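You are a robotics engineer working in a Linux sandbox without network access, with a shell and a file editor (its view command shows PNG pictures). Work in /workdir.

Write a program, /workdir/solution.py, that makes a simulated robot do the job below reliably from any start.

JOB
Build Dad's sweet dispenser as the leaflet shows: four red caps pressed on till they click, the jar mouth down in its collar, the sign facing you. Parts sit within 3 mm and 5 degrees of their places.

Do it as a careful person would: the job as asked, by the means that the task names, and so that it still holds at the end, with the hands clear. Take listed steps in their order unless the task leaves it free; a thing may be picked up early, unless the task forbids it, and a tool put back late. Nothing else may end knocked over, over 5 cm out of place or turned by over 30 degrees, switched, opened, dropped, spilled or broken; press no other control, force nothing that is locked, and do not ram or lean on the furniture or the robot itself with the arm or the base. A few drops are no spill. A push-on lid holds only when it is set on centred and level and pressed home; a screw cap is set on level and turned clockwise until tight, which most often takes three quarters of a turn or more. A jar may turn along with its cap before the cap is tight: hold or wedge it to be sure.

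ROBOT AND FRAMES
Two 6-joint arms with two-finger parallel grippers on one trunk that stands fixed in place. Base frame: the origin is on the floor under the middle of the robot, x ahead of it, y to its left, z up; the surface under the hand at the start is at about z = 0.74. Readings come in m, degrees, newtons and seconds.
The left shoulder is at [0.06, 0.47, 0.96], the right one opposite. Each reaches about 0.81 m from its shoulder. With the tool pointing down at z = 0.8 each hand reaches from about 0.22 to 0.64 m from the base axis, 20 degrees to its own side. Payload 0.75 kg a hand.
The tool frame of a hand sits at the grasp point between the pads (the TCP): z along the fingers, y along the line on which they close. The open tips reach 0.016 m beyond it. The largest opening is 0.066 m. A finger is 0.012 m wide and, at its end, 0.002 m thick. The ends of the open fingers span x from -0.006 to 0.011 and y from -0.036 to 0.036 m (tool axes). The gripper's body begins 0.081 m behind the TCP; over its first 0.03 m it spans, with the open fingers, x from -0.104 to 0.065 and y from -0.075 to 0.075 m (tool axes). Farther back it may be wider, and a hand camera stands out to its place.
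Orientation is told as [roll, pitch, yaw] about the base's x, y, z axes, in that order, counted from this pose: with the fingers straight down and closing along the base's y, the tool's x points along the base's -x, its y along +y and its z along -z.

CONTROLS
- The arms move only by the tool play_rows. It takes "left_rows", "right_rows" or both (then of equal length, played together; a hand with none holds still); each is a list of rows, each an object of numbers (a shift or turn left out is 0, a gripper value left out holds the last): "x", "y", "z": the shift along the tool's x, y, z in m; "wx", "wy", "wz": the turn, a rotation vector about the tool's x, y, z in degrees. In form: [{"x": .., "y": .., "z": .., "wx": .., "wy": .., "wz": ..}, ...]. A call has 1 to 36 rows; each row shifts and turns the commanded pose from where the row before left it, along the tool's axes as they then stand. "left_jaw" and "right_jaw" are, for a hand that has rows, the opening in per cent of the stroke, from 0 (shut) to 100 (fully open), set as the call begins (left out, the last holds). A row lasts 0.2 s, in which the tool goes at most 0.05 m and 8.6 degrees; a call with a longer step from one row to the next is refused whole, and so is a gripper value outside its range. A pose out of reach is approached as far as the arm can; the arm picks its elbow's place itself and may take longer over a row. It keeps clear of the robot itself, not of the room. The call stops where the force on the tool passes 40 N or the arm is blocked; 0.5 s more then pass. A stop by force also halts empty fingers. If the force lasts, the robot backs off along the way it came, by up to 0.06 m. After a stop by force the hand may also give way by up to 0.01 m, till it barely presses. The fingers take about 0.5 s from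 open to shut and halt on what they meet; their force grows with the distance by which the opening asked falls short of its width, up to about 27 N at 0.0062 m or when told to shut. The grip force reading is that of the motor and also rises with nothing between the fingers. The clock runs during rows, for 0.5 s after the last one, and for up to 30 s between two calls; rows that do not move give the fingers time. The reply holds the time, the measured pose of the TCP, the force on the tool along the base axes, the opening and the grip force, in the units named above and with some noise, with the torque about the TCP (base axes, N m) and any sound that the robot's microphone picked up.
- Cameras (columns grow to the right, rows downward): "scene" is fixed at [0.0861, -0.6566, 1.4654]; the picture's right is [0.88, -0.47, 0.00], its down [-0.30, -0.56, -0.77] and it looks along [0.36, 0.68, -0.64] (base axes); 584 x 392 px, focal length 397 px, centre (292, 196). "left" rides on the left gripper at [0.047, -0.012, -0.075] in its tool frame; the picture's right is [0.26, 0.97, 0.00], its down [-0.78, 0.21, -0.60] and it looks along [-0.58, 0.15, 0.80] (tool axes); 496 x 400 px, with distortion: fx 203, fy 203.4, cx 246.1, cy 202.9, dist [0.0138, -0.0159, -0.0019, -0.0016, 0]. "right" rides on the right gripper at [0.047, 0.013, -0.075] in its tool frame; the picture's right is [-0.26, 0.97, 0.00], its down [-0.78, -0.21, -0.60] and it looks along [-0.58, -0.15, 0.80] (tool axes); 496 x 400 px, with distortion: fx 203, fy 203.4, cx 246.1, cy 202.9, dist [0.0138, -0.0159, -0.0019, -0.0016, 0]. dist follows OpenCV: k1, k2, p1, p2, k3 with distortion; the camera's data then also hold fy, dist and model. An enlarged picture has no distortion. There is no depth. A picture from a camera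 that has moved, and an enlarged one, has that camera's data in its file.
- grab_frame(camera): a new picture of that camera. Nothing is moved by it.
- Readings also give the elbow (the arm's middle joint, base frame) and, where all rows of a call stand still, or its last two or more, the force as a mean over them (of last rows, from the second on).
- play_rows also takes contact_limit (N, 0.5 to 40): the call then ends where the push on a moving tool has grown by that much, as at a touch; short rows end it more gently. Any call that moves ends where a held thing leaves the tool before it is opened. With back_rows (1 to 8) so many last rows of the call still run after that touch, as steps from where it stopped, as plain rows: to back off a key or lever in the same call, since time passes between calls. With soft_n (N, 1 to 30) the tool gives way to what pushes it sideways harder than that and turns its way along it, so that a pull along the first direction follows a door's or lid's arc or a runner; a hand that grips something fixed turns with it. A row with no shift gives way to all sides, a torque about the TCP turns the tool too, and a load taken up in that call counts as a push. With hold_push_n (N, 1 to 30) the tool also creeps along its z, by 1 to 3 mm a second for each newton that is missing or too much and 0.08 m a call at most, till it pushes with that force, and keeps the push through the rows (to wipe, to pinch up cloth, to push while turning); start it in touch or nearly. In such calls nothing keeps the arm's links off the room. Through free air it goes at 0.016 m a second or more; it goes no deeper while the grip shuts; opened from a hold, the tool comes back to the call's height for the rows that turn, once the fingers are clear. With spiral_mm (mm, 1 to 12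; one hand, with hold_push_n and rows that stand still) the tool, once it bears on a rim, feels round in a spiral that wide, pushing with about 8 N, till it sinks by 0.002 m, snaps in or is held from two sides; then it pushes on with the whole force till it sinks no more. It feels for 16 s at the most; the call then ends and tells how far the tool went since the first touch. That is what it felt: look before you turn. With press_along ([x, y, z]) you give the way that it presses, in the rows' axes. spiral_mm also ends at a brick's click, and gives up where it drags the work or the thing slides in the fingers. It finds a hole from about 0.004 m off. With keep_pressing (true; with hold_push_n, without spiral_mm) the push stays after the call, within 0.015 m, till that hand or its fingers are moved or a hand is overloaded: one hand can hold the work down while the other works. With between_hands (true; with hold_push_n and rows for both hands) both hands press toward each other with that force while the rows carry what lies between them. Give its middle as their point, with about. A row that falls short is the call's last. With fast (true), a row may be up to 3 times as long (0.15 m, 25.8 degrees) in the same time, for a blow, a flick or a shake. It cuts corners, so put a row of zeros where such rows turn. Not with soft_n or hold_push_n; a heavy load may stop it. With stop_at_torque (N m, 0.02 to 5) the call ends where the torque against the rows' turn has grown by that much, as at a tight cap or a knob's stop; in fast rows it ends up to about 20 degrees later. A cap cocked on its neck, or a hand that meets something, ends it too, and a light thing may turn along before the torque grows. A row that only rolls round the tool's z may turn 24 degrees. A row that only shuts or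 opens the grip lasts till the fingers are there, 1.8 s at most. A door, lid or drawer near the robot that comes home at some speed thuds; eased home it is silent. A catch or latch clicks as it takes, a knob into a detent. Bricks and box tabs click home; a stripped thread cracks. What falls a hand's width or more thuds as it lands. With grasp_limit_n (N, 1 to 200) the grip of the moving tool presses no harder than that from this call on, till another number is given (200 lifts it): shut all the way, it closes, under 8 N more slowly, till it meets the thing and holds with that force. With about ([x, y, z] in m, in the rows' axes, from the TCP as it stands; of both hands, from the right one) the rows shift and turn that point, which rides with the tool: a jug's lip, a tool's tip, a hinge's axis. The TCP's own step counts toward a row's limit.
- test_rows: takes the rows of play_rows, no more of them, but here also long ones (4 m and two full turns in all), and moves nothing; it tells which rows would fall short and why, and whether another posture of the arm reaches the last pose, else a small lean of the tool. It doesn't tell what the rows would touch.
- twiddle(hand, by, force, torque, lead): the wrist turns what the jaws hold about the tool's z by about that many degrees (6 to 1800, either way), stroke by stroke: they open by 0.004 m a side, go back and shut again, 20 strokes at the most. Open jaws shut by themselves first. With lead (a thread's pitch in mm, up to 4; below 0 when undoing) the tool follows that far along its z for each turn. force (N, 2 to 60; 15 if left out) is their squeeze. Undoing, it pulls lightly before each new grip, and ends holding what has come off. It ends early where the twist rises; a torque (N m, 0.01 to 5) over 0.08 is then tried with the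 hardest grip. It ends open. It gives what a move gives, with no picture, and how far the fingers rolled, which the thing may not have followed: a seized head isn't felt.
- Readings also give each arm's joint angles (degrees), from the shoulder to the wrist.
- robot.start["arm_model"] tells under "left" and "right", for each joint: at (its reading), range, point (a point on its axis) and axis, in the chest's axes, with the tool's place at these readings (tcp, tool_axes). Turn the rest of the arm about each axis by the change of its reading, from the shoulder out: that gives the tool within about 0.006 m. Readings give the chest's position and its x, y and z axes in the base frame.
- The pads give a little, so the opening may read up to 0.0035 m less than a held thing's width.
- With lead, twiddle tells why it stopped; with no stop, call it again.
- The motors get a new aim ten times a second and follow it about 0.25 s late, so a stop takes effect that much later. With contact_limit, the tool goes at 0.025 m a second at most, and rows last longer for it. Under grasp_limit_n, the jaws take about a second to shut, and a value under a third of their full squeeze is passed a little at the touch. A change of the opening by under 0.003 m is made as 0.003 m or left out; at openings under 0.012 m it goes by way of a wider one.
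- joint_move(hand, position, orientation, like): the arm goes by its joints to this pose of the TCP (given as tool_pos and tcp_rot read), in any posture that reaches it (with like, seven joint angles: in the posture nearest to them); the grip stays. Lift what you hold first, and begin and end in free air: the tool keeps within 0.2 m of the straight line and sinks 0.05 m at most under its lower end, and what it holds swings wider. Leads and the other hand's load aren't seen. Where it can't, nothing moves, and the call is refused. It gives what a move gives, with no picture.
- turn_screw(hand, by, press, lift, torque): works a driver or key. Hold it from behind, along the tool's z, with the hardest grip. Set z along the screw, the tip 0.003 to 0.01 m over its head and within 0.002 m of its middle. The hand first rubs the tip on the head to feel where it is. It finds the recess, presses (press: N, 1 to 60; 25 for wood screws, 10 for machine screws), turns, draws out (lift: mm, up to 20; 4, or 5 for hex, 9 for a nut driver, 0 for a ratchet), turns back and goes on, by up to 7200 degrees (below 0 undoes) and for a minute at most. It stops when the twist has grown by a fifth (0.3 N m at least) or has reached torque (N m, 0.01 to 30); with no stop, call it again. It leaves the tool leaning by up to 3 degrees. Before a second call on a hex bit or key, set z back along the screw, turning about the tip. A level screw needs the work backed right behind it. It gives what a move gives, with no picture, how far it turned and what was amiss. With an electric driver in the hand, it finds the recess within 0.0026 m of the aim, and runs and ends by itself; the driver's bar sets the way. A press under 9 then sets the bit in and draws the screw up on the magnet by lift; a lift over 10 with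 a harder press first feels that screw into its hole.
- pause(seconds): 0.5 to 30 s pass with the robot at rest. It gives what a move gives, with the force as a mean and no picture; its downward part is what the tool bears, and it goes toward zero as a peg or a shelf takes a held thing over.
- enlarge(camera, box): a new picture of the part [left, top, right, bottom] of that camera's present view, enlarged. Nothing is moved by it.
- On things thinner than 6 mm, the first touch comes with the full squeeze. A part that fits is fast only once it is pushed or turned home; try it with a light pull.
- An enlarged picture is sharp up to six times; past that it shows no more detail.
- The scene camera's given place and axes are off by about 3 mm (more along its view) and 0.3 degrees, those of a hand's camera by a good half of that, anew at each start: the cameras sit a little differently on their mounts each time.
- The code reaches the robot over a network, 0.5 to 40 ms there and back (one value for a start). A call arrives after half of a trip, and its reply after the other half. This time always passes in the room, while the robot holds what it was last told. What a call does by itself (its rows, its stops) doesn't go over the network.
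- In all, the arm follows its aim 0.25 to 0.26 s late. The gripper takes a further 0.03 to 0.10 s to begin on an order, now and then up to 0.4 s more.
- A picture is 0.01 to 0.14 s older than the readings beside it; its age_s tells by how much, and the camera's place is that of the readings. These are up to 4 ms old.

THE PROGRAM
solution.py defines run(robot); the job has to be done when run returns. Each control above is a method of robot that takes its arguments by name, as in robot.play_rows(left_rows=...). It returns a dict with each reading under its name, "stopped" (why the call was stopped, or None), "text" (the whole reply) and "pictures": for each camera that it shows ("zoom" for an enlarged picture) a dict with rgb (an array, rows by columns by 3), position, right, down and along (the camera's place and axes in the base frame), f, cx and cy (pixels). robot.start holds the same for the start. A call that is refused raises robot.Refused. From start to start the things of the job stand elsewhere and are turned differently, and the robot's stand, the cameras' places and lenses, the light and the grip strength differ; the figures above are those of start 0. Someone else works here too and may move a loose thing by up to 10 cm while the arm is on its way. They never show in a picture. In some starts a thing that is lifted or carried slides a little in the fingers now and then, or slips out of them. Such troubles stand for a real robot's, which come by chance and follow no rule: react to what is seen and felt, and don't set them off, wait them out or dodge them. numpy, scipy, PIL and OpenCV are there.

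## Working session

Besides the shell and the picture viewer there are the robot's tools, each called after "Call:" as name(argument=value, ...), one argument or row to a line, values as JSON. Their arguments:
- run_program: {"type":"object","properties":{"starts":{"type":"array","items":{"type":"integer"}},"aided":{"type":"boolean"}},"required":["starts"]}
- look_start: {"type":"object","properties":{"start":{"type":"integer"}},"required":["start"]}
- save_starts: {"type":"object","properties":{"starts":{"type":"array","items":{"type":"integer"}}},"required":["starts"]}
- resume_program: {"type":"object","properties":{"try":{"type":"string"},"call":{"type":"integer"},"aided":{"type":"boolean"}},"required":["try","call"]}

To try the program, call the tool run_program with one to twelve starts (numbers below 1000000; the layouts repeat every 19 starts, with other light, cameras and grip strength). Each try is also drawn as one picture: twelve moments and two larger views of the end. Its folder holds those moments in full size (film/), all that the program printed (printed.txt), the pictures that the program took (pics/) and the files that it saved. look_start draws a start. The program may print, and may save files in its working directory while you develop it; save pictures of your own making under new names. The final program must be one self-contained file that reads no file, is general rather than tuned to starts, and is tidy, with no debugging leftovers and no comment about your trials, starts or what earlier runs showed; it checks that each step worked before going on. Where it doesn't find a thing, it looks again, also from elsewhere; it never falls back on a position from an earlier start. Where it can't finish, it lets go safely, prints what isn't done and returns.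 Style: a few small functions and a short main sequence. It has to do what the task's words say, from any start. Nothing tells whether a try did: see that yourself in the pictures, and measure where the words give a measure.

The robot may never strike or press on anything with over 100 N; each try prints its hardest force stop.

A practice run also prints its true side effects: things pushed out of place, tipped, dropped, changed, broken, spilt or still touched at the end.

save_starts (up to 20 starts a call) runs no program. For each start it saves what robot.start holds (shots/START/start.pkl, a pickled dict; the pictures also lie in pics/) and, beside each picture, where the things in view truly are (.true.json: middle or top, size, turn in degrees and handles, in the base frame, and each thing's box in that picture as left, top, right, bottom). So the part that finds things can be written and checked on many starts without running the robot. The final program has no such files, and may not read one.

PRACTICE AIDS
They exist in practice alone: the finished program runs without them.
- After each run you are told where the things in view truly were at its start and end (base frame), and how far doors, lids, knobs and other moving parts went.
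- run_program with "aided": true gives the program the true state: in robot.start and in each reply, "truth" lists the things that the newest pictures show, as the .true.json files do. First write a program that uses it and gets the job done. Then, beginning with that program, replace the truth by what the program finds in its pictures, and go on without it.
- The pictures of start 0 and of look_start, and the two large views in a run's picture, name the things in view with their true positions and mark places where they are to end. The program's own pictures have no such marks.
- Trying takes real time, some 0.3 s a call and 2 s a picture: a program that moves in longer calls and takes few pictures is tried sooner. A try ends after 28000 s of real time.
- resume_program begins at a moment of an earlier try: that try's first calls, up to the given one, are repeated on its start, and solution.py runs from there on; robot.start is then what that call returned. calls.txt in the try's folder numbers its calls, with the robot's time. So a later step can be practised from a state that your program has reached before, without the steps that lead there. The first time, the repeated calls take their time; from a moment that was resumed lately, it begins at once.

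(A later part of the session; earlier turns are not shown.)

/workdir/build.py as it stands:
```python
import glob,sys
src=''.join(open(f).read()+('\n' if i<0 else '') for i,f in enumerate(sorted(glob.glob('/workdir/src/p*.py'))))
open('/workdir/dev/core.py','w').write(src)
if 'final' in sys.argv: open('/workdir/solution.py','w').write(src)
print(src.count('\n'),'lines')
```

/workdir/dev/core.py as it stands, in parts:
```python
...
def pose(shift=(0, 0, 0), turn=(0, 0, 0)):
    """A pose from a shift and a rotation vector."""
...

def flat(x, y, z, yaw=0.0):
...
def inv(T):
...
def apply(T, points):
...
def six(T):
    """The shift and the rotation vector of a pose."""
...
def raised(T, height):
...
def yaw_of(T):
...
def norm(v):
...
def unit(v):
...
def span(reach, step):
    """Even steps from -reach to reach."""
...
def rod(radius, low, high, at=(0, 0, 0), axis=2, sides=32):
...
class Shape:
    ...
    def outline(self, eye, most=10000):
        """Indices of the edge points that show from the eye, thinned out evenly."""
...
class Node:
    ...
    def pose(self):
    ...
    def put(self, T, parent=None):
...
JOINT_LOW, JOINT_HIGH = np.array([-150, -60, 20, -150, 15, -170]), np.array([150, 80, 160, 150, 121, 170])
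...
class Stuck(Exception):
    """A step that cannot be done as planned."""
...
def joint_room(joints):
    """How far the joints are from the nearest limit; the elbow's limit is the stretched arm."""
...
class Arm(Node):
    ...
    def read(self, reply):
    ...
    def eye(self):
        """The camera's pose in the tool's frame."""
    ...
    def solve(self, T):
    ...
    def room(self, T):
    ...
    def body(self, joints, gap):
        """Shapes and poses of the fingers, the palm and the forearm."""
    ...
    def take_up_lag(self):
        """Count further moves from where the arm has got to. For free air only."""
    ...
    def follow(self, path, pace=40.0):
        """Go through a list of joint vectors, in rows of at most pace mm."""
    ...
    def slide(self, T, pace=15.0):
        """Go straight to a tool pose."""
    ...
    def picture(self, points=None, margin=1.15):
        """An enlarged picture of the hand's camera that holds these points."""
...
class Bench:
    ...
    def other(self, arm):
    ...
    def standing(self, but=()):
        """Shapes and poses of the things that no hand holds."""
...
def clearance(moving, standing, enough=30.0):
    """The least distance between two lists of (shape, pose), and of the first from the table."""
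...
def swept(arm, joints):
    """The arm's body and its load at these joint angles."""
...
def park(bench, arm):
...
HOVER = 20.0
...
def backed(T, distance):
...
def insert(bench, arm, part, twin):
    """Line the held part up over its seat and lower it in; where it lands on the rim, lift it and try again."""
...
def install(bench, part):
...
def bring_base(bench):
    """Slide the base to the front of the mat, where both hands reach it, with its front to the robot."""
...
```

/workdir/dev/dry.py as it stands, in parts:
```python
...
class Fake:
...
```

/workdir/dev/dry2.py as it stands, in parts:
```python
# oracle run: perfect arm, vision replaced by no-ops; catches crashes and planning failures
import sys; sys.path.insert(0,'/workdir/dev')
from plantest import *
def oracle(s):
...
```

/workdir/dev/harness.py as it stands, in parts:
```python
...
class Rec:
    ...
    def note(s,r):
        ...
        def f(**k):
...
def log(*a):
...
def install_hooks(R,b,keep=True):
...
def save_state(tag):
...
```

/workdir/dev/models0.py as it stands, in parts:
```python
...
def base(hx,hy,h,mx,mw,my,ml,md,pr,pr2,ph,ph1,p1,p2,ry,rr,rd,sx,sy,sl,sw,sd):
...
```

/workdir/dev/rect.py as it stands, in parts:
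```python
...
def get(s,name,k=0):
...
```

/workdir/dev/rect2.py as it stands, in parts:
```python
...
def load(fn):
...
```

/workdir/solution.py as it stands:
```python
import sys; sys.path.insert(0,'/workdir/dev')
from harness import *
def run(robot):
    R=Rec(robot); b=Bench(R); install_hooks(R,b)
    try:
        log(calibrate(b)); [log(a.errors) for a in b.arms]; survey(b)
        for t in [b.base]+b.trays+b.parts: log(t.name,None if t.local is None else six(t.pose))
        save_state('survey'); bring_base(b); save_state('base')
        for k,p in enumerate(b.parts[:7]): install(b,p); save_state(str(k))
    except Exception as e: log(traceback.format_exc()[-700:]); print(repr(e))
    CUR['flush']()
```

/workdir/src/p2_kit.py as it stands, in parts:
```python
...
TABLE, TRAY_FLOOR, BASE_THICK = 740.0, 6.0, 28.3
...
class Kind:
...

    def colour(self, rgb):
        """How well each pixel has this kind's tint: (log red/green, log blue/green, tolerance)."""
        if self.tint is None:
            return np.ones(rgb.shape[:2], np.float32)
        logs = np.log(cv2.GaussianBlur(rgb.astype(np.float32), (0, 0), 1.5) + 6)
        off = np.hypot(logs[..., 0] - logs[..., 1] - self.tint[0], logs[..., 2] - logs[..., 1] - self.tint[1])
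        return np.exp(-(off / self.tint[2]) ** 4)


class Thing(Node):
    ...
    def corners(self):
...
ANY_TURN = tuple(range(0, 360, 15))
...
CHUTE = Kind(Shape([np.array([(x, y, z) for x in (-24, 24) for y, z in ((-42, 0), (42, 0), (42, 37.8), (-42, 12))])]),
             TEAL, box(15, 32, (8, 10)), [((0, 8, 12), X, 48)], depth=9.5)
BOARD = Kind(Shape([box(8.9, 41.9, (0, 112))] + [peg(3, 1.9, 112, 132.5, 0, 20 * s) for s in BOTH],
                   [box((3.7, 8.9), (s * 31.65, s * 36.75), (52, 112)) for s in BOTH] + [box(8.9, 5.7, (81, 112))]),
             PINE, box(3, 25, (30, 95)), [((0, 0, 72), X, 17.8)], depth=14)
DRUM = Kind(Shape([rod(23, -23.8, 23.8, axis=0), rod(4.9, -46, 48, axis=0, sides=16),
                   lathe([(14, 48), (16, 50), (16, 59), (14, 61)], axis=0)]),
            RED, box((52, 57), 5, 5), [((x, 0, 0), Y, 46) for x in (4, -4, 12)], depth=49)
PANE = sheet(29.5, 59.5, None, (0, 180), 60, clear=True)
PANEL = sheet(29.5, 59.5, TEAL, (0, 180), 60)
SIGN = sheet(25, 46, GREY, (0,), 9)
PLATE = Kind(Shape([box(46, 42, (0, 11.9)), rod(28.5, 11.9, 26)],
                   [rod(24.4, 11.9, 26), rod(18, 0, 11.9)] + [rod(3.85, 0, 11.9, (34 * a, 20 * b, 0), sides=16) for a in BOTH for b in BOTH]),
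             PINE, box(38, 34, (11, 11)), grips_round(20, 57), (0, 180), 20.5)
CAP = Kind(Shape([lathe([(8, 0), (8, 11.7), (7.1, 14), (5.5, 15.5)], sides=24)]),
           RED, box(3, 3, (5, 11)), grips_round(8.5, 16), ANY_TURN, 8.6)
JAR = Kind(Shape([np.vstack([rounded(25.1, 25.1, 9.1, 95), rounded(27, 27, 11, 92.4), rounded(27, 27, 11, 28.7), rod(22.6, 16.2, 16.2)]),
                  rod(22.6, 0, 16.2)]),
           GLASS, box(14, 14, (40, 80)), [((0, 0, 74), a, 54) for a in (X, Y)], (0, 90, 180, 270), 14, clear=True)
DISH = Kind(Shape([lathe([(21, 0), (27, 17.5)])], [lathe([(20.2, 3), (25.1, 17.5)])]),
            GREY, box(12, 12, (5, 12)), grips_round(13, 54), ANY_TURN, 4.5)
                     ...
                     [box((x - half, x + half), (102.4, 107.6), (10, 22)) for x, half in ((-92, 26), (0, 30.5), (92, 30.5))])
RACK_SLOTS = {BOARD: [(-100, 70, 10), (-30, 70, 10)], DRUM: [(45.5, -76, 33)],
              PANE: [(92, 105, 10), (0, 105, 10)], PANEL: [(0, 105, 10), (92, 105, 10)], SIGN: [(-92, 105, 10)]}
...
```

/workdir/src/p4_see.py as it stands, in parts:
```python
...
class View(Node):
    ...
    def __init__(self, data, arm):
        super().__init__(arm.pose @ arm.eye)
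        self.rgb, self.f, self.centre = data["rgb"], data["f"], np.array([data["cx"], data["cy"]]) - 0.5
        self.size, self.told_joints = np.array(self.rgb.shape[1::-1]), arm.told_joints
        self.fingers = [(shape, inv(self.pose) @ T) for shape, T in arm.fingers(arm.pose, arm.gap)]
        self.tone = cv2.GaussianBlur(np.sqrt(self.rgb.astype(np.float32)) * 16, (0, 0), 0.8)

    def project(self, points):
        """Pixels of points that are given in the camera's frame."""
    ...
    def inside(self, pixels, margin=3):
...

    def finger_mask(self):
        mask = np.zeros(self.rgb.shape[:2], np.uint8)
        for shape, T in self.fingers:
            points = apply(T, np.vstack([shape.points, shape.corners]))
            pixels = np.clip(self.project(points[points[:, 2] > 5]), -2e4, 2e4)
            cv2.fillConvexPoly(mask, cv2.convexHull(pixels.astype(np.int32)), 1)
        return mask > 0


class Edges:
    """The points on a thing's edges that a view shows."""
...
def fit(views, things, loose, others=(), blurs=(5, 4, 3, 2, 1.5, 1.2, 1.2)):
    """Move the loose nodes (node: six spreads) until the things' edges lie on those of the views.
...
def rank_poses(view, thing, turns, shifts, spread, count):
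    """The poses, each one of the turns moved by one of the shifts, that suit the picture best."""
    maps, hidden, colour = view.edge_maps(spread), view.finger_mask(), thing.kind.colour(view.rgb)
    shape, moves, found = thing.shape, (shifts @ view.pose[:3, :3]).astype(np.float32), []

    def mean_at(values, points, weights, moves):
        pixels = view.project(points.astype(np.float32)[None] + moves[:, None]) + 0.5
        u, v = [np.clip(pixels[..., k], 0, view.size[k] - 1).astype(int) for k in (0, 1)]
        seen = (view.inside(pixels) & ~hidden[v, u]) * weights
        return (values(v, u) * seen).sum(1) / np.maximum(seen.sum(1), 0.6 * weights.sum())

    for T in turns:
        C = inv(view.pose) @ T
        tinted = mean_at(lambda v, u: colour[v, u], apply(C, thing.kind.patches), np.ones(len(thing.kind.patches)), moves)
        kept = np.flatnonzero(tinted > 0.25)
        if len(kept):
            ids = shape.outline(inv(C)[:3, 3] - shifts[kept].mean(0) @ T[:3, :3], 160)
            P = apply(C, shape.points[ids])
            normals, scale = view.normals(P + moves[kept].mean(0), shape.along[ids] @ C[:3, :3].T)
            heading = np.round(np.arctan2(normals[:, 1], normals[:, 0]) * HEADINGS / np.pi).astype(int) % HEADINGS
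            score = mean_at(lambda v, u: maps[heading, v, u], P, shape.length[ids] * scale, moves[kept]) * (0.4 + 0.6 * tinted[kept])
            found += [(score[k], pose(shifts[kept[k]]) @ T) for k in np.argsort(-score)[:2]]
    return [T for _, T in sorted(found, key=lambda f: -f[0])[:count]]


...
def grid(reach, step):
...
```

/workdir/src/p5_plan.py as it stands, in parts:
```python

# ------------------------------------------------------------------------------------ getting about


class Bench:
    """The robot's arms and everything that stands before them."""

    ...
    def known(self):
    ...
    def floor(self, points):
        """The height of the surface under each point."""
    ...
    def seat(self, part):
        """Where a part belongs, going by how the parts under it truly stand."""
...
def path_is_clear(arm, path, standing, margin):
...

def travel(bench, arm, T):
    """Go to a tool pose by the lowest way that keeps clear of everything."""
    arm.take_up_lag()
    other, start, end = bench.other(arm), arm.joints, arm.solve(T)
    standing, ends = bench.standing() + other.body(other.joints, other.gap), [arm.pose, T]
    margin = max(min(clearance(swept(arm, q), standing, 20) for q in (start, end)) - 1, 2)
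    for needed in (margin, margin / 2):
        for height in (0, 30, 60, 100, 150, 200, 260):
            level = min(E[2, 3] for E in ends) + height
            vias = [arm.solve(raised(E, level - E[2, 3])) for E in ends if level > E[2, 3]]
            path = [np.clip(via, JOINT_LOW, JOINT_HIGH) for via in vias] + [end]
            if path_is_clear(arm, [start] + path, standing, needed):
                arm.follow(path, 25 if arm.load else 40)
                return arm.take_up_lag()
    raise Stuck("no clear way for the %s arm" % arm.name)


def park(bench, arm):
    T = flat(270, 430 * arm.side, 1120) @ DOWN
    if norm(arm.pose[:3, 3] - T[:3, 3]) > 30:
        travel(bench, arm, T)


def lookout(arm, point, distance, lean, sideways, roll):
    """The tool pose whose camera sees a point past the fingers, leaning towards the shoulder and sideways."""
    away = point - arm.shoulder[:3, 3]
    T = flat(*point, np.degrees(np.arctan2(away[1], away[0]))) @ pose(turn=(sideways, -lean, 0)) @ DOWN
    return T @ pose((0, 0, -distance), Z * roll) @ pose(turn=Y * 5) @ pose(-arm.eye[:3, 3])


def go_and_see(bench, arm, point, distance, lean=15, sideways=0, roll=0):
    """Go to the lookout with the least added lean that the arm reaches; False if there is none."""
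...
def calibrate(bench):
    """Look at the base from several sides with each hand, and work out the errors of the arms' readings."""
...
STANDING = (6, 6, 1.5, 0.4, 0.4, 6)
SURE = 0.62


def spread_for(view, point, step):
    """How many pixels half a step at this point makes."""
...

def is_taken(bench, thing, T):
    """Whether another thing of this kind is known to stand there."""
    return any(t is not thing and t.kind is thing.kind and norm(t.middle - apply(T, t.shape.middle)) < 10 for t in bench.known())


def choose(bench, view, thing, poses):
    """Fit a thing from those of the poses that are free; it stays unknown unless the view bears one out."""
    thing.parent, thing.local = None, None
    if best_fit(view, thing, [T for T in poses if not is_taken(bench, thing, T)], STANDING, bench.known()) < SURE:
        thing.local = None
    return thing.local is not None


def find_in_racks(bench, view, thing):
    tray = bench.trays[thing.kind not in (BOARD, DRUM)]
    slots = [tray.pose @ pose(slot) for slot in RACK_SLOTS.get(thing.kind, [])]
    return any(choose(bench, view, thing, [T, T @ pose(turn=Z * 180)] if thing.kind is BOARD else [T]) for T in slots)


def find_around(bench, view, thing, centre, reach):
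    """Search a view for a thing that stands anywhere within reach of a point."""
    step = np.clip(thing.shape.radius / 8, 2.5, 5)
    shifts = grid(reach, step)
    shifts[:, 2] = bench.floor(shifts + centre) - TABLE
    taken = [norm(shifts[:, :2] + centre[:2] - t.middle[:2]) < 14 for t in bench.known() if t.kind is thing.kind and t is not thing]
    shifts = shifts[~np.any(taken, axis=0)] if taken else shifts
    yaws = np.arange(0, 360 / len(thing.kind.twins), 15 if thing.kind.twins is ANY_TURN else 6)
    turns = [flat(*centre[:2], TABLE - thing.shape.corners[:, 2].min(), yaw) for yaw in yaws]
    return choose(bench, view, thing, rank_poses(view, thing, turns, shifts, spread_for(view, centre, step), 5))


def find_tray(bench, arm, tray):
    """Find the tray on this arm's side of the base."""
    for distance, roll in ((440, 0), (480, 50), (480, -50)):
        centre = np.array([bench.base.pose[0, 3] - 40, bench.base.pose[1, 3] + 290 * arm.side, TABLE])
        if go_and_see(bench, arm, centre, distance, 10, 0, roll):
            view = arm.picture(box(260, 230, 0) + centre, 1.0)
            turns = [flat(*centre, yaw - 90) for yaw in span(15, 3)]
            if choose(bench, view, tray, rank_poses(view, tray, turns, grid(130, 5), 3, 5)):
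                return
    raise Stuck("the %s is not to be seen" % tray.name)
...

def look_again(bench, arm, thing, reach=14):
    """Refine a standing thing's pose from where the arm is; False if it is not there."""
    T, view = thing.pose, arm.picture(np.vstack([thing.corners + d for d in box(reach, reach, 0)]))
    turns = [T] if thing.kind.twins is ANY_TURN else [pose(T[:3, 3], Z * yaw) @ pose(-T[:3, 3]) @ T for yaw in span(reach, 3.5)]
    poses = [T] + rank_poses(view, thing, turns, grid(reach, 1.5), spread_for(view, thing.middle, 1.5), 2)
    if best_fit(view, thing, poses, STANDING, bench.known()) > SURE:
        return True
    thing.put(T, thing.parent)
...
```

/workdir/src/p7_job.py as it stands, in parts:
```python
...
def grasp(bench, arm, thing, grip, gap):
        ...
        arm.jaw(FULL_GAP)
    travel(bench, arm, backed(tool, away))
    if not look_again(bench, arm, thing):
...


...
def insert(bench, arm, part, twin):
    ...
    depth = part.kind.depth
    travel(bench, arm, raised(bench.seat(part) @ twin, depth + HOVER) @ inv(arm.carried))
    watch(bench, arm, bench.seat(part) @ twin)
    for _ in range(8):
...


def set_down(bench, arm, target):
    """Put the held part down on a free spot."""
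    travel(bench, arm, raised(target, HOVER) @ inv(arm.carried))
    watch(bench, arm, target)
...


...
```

View /tmp/m.png

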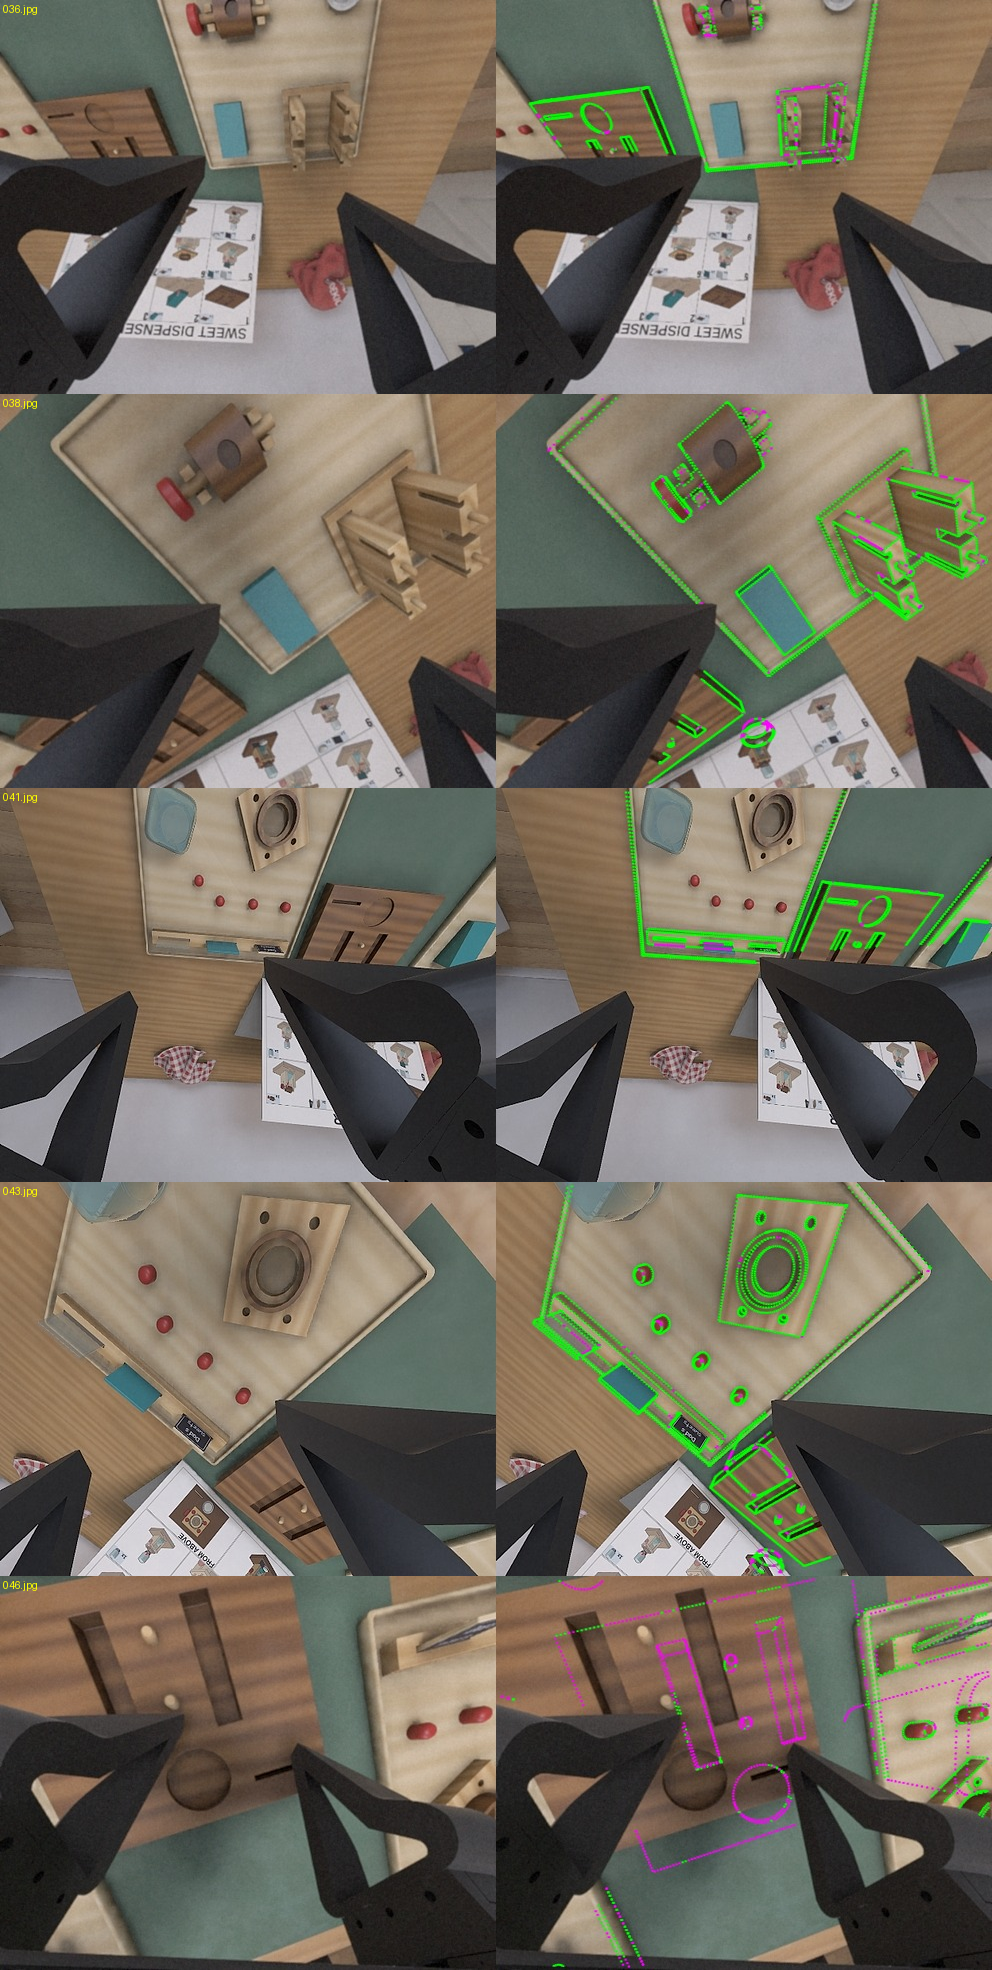

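```bash
cd /workdir && cat > /tmp/dbg.py <<'E'
import sys; sys.path.insert(0,'/workdir/dev')
from dry2 import *
tv=core.travel
def travel(bench,arm,T):
    try: return tv(bench,arm,T)
    except Stuck:
        print(arm.name,'load',arm.load and arm.load.name,'from',six(arm.pose)[:3],arm.joints,'to',six(T)[:3],arm.solve(T),[f.name for f in traceback.extract_stack()[-4:-1]])
        o=bench.other(arm); print('  other',o.pose[:3,3])
        st=bench.standing()+o.body(o.joints,o.gap)
        print('  ends',[round(clearance(swept(arm,q),st,20),1) for q in (arm.joints,arm.solve(T))])
        for E in (arm.pose,T): print('  up',[(h,round(clearance(swept(arm,np.clip(arm.solve(raised(E,h)),JOINT_LOW,JOINT_HIGH)),st,20),1),round(joint_room(arm.solve(raised(E,h))))) for h in(10,30,60,100,150,200)])
        raise
core.travel=travel
for s in map(int,sys.argv[1:]):
    b=oracle(s)
    try:
        for a in b.arms: park(b,a)
        bring_base(b)
        for p in b.parts:
            if p.local is None: p.put(b.base.pose@p.seat,b.base)
            else: install(b,p)
    except Stuck as e: print(s,p.name,e)
E
python3 /tmp/dbg.py 5 6 17 18 8
```

```text
right load right side board from [320.  -64.  883.3] [ 57.36  29.96  80.92   0.    69.12 -32.64] to [ 420.  -137.   871.3] [42.77 32.39 79.16  0.   68.45 42.77] ['<module>', 'install', 'insert']
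  other [ 270.  430. 1120.]
  ends [20, np.float64(1.1)]
  up [(10, 20, 50), (30, 20, 47), (60, 20, 42), (100, 20, 35), (150, 20, 26), (200, 20, 14)]
  up [(10, np.float64(1.1), 48), (30, np.float64(14.6), 48), (60, 20, 43), (100, 20, 36), (150, 20, 27), (200, 20, 15)]
5 right side board no clear way for the right arm
left load dish from [358.1  455.   802.03] [ -2.16  28.3  109.07  -1.13  72.61  -1.53] to [282.7   43.   809.33] [-73.95  33.58  96.84  40.14  48.19  79.03] ['<module>', 'install', 'insert']
  other [ 270. -430. 1120.]
  ends [20, np.float64(11.4)]
  up [(10, 20, 47), (30, 20, 44), (60, 20, 39), (100, 20, 32), (150, 20, 24), (200, 20, 15)]
  up [(10, np.float64(11.4), 34), (30, np.float64(11.3), 36), (60, np.float64(6.4), 40), (100, np.float64(16.1), 45), (150, 20, 52), (200, 20, 47)]
6 dish no clear way for the left arm
right load right side board from [316.29 -33.19 883.3 ] [ 59.6   34.7   72.66  -0.    72.64 150.6 ] to [409.43 -83.83 871.3 ] [  47.86   38.46   68.32   -0.     73.22 -131.14] ['<module>', 'install', 'insert']
  other [ 270.  430. 1120.]
  ends [20, np.float64(1.1)]
  up [(10, 20, 19), (30, 20, 19), (60, 20, 19), (100, 20, 19), (150, 20, 19), (200, 20, 6)]
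  up [(10, np.float64(1.1), 39), (30, np.float64(14.6), 39), (60, 20, 38), (100, 20, 31), (150, 20, 21), (200, 20, -9)]
17 right side board no clear way for the right arm
right load right side board from [320.    28.14 882.61] [ 60.71  40.31  63.31   5.27  67.72 149.08] to [412.14 -37.   870.61] [  53.75   42.29   62.05   -8.58   69.92 -123.7 ] ['<module>', 'install', 'insert']
  other [ 270.  430. 1120.]
  ends [20, np.float64(1.1)]
  up [(10, 20, 21), (30, 20, 20), (60, 20, 20), (100, 20, 19), (150, 20, 12), (200, 20, -9)]
  up [(10, np.float64(1.1), 38), (30, np.float64(14.6), 39), (60, 20, 35), (100, 20, 28), (150, 20, 13), (200, 20, -9)]
18 right side board no clear way for the right arm
left load dish from [382.15 474.05 802.03] [ 18.34  19.8  125.61 -40.12  49.29 -47.03] to [282.98  45.1  809.33] [-72.41  30.01 103.76  43.81  37.48  89.16] ['<module>', 'install', 'insert']
  other [ 270. -430. 1120.]
  ends [20, np.float64(11.4)]
  up [(10, 20, 35), (30, 20, 35), (60, 20, 36), (100, 20, 39), (150, 20, 43), (200, 20, 40)]
  up [(10, np.float64(11.4), 24), (30, np.float64(11.4), 26), (60, np.float64(6.4), 29), (100, np.float64(16.1), 35), (150, 20, 42), (200, 20, 50)]
8 dish no clear way for the left arm
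```

```bash
cd /workdir && python3 - <<'E'
s=open('src/p5_plan.py').read()
old=s[s.index("def travel(bench, arm, T):"):s.index("def park(bench, arm):")]
new='''def obstacles(bench, arm):
    other = bench.other(arm)
    return bench.standing() + other.body(other.joints, other.gap)


def way_out(bench, arm, T):
    """The pose, on a straight line from a tight place, at which the arm and its load have room."""
    standing = obstacles(bench, arm)
    sides = [pose(turn=Z * yaw)[:3, :3] @ unit(Z + 0.5 * X) for yaw in yaw_of(bench.base.pose) + np.arange(0, 360, 45)]
    ways, best = [(0.0, way) for way in [Z, -T[:3, 2]] + sides], (clearance(swept(arm, arm.solve(T)), standing, ROOMY), T)
    least = best[0]
    for distance in range(8, 150, 8):
        if best[0] >= ROOMY:
            break
        poses = [(total, way, pose(distance * way) @ T) for total, way in ways]
        tried = [(clearance(swept(arm, arm.solve(P)), standing, ROOMY), total, way, P) for total, way, P in poses if arm.room(P) > 1]
        tried = sorted((t for t in tried if t[0] > 0.8 * least - 0.3), key=lambda t: -t[0] - t[1])[:3]
        ways = [(total + room, way) for room, total, way, _ in tried]
        best = max([best] + [(room, P) for room, _, _, P in tried], key=lambda b: b[0])
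    return best[1]


def travel(bench, arm, T):
    """Go to a roomy tool pose by the lowest way that keeps clear of everything."""
    arm.take_up_lag()
    ends, standing = [way_out(bench, arm, arm.pose), T], obstacles(bench, arm)
    start, end = [arm.solve(E) for E in ends]
    margin = max(min(clearance(swept(arm, q), standing, ROOMY) for q in (start, end)) - 2, 2)
    for needed in (margin, margin / 2):
        for height in (0, 30, 60, 100, 150, 200, 260):
            level = min(E[2, 3] for E in ends) + height
            vias = [arm.solve(raised(E, level - E[2, 3])) for E in ends if level > E[2, 3]]
            path = [start] + [np.clip(via, JOINT_LOW, JOINT_HIGH) for via in vias] + [end]
            if path_is_clear(arm, path, standing, needed):
                arm.follow(path, 25 if arm.load else 40)
                return arm.take_up_lag()
    raise Stuck("no clear way for the %s arm" % arm.name)


def go_to(bench, arm, T):
    """Go to a tool pose, the last stretch in a straight line if it is a tight place."""
    outside = way_out(bench, arm, T)
    travel(bench, arm, outside)
    if outside is not T:
        arm.slide(T)
        arm.take_up_lag()


'''
s=s.replace(old,new)
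s=s.replace('''# ------------------------------------------------------------------------------------ getting about

''','''# ------------------------------------------------------------------------------------ getting about

ROOMY = 18.0

''')
s=s.replace("pose(turn=Y * 5) @ pose(-arm.eye[:3, 3])","pose(turn=Y * 13) @ pose(-arm.eye[:3, 3])")
open('src/p5_plan.py','w').write(s)
s=open('src/p7_job.py').read()
s=s.replace("    travel(bench, arm, backed(tool, away))","    go_to(bench, arm, backed(tool, away))")
s=s.replace('''    travel(bench, arm, raised(bench.seat(part) @ twin, depth + HOVER) @ inv(arm.carried))
''','''    travel(bench, arm, way_out(bench, arm, raised(bench.seat(part) @ twin, depth + HOVER) @ inv(arm.carried)))
''')
s=s.replace("    travel(bench, arm, raised(target, HOVER) @ inv(arm.carried))","    go_to(bench, arm, raised(target, HOVER) @ inv(arm.carried))")
open('src/p7_job.py','w').write(s)
E
python3 build.py; python3 /tmp/dbg.py 5 6 17 18 8; python3 - <<'E'
import sys; sys.path.insert(0,'/workdir/dev')
from dry import *
b=Bench(Fake(1))
for a in b.arms:
    p=np.array([475,300*a.side,746.]); T=lookout(a,p,400,10,0,0); P=apply(inv(T@a.eye),p); print(203*P[:2]/P[2]+[246,203])
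E
```

```text
1377 lines
[233.1 112.4]
[259.  112.3]
```

```bash
cd /workdir && python3 - <<'E'
s=open('src/p5_plan.py').read()
old=s[s.index("def is_taken(bench, thing, T):"):s.index("def look_again(bench, arm, thing, reach=14):")]
new='''def is_taken(bench, thing, T):
    """Whether another part is known to stand there."""
    return any(t is not thing and norm(t.middle - apply(T, t.shape.middle)) < 11 for t in bench.known()[1:] if t in bench.parts)


def shows_most(bench, view, thing):
    whole = thing.shape.outline(apply(inv(thing.pose), view.pose[:3, 3]))
    return len(Edges(view, thing, bench.known()).ids) > 0.55 * len(whole)


def likeness(bench, views, thing):
    """How well the views bear out a thing where it stands; one view alone does not do."""
    T, scores = thing.pose, []
    for view in views:
        if shows_most(bench, view, thing):
            agreement = fit([view], [thing], {thing: NEARLY}, bench.known(), (2.5, 2, 1.5, 1.2))[thing]
            scores.append(agreement * min(1.0, 0.5 + view.tinted(thing)))
            thing.put(T)
    return sum(scores) / max(len(scores), 1.6)


def standing_poses(bench, view, thing, centre, reach):
    """The likeliest poses of a thing that stands anywhere within reach of a point."""
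    step = np.clip(thing.shape.radius / 8, 2.5, 5)
    shifts = grid(reach, step)
    if thing in bench.parts:
        shifts[:, 2] = bench.floor(shifts + centre) - TABLE
        for other in (t for t in bench.parts if t.local is not None and t is not thing):
            shifts = shifts[norm(shifts[:, :2] + centre[:2] - other.middle[:2]) > 14]
    yaws = np.arange(0, 360 / len(thing.kind.twins), 15 if thing.kind.twins is ANY_TURN else 6)
    yaws = span(24, 3) - 90 if thing in bench.trays else yaws
    turns = [flat(*centre[:2], TABLE - thing.shape.corners[:, 2].min(), yaw) for yaw in yaws]
    return rank_poses(view, thing, turns, shifts, spread_for(view, centre, step), 3)


def guesses(bench, views, thing, centre, reach):
    """Lists of (view, pose) to try: where a thing was last seen, its rack, and then anywhere."""
    tray = bench.trays[thing.kind not in (BOARD, DRUM)]
    if thing.last is not None:
        yield [(view, thing.last) for view in views]
    if tray.local is not None:
        yaws = (0, 180) if thing.kind is BOARD else (0,)
        yield [(view, tray.pose @ flat(*slot, yaw)) for slot in RACK_SLOTS.get(thing.kind, []) for yaw in yaws for view in views]
    yield [(view, T) for view in views for T in standing_poses(bench, view, thing, centre, reach)]


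def find(bench, views, thing, centre, reach):
    """Find a thing in the views of a place; its pose stays unknown unless they bear one out."""
    for tries in guesses(bench, views, thing, centre, reach):
        fitted = []
        for view, T in (t for t in tries if thing not in bench.parts or not is_taken(bench, thing, t[1])):
            thing.put(T)
            if shows_most(bench, view, thing):
                fitted.append((fit([view], [thing], {thing: STANDING}, bench.known())[thing], thing.pose))
        scored = []
        for _, T in sorted(fitted, key=lambda f: -f[0])[:4]:
            thing.put(T)
            scored.append((likeness(bench, views, thing), T))
        score, T = max(scored + [(0, None)], key=lambda s: s[0])
        note("  find", thing.name, "%.2f" % score, T is not None and six(T), np.array([s[0] for s in scored]) * 10)
        thing.local = T if score > LIKELY else None
        if score > LIKELY:
            return True
    return False


def views_of(bench, arm, centre, reach):
    """Pictures of a place on the table from three sides."""
    views = []
    for sideways, roll in ((15, 35), (-15, -35), (0, 85), (0, 0), (0, -85)):
        if len(views) < 3 and go_and_see(bench, arm, centre, 150 + 1.3 * reach, 12, sideways * arm.side, roll * arm.side):
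            views.append(arm.picture(rod(reach, 0, 40, centre), 1.0))
    return views


def survey(bench):
    """Find the base, the trays and all loose parts afresh."""
    loose = [p for kind in EASIEST_FIRST for p in bench.parts if p.kind is kind and p.parent is None]
    middle = np.r_[np.mean([t.pose[:2, 3] for t in bench.known() if t not in bench.parts], axis=0), TABLE]
    places = [(-20, 0, 170, [bench.base]), (-20, 290, 215, bench.trays[:1]), (-20, -290, 215, bench.trays[1:])]
    places += [(x, y, 150, []) for y in (0, 480, -480, 200, -200) for x in (-110, 110)]
    missing = [bench.base] + bench.trays + loose
    for x, y, reach, large in places:
        if missing:
            arm, centre = bench.arms[int(y < 0)], middle + (x, y, 0)
            park(bench, bench.other(arm))
            views = views_of(bench, arm, centre, reach)
            for thing in [t for t in missing if t in large or t in loose]:
                before, thing.last = thing.local, thing.local
                if find(bench, views, thing, centre, reach):
                    missing.remove(thing)
                else:
                    thing.local = before
    if missing:
        raise Stuck("the %s is not to be found" % missing[0].name)


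'''
s=s.replace(old,new)
s=s.replace("SURE = 0.62\n","NEARLY = (1.5, 1.5, 1, 0.3, 0.3, 1)\nSURE, LIKELY = 0.62, 0.6\n")
open('src/p5_plan.py','w').write(s)
s=open('src/p4_see.py').read()
s=s.replace('''    def finger_mask(self):''','''    def tinted(self, thing):
        """How well the picture has a thing's colour where it stands."""
        pixels = self.project(apply(inv(self.pose) @ thing.pose, thing.kind.patches))
        u, v = pixels[self.inside(pixels)].round().astype(int).T
        return thing.kind.colour(self.logs[v, u]).sum() / max(len(u), 1)

    def finger_mask(self):''')
s=s.replace('''        self.tone = cv2''','''        self.logs = np.log(cv2.GaussianBlur(self.rgb.astype(np.float32), (0, 0), 1.5) + 6)
        self.tone = cv2''')
s=s.replace("thing.kind.colour(view.rgb)","thing.kind.colour(view.logs)")
open('src/p4_see.py','w').write(s)
s=open('src/p2_kit.py').read()
s=s.replace('''    def colour(self, rgb):
        """How well each pixel has this kind's tint: (log red/green, log blue/green, tolerance)."""
        if self.tint is None:
            return np.ones(rgb.shape[:2], np.float32)
        logs = np.log(cv2.GaussianBlur(rgb.astype(np.float32), (0, 0), 1.5) + 6)
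''','''    def colour(self, logs):
        """How well pixels, given as logarithms, have this kind's tint: (red - green, blue - green, tolerance)."""
        if self.tint is None:
            return np.ones(logs.shape[:-1], np.float32)
''')
s=s.replace("RACK_SLOTS = {","EASIEST_FIRST = (BOARD, DRUM, CHUTE, PANEL, SIGN, PANE, PLATE, CAP, JAR, DISH)\nRACK_SLOTS = {")
open('src/p2_kit.py','w').write(s)
E
cat dev/rect2.py
cat > solution.py <<'E'
import sys; sys.path.insert(0,'/workdir/dev')
from harness import *
def run(robot):
    R=Rec(robot); b=Bench(R); install_hooks(R,b)
    try:
        log(calibrate(b)); [log(a.errors) for a in b.arms]; save_state('cal')
        m=np.r_[b.base.pose[:2,3],TABLE]
        for x,y,r in ((-20,0,170),(-40,290,215),(-40,-290,215)):
            arm=b.arms[int(y<0)]; park(b,b.other(arm)); views_of(b,arm,m+(x,y,0),r)
    except Exception as e: log(traceback.format_exc()[-700:]); print(repr(e))
    CUR['flush']()
E
python3 build.py
```

```text
import pickle,sys; sys.path.insert(0,'/workdir/dev')
from harness import *
from rect import paste
def load(fn):
    out,B=pickle.load(open(fn,'rb')); V=[]
    for o in out:
        v=View.__new__(View); Node.__init__(v,o['pose']); v.rgb,v.f,v.centre=o['rgb'],o['f'],o['centre']; v.size=np.array(v.rgb.shape[1::-1])
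        v.fingers=[(FINGERS[s],T) for s,T in zip((-1,1),o['fingers'])]; v.tone=cv2.GaussianBlur(np.sqrt(v.rgb.astype('f4'))*16,(0,0),.8)
        v.tag,v.hand,v.truth,v.tool,v.gap=o['tag'],o['arm'],o['truth'],o['tool'],o['gap']; V.append(v)
    return V,B
def rectify(v,T,ur,vr,s=3,grid=20):
    us=np.arange(ur[0],ur[1],1/s); vs=np.arange(vr[1],vr[0],-1/s); P=np.stack(np.broadcast_arrays(us[None],vs[:,None],0.),-1)
    px=v.project(apply(inv(v.pose)@T,P)).astype('f4'); im=cv2.remap(v.rgb,px[...,0],px[...,1],cv2.INTER_CUBIC); im=np.clip(255*(im/255.)**.8,0,255).astype('u1'); ov=im.copy()
    for u in range(int(np.ceil(ur[0]/grid))*grid,int(ur[1]),grid):
        x=int((u-ur[0])*s); cv2.line(ov,(x,0),(x,im.shape[0]),(0,0,255),1)
        for i in(im,ov): cv2.putText(i,str(u),(x,10),0,0.33,(255,255,255))
    for w in range(int(np.ceil(vr[0]/grid))*grid,int(vr[1]),grid):
        y=int((vr[1]-w)*s); cv2.line(ov,(0,y),(im.shape[1],y),(0,0,255),1)
        for i in(im,ov): cv2.putText(i,str(w),(0,y),0,0.33,(255,255,255))
    return cv2.addWeighted(im,.75,ov,.25,0)
1408 lines
```

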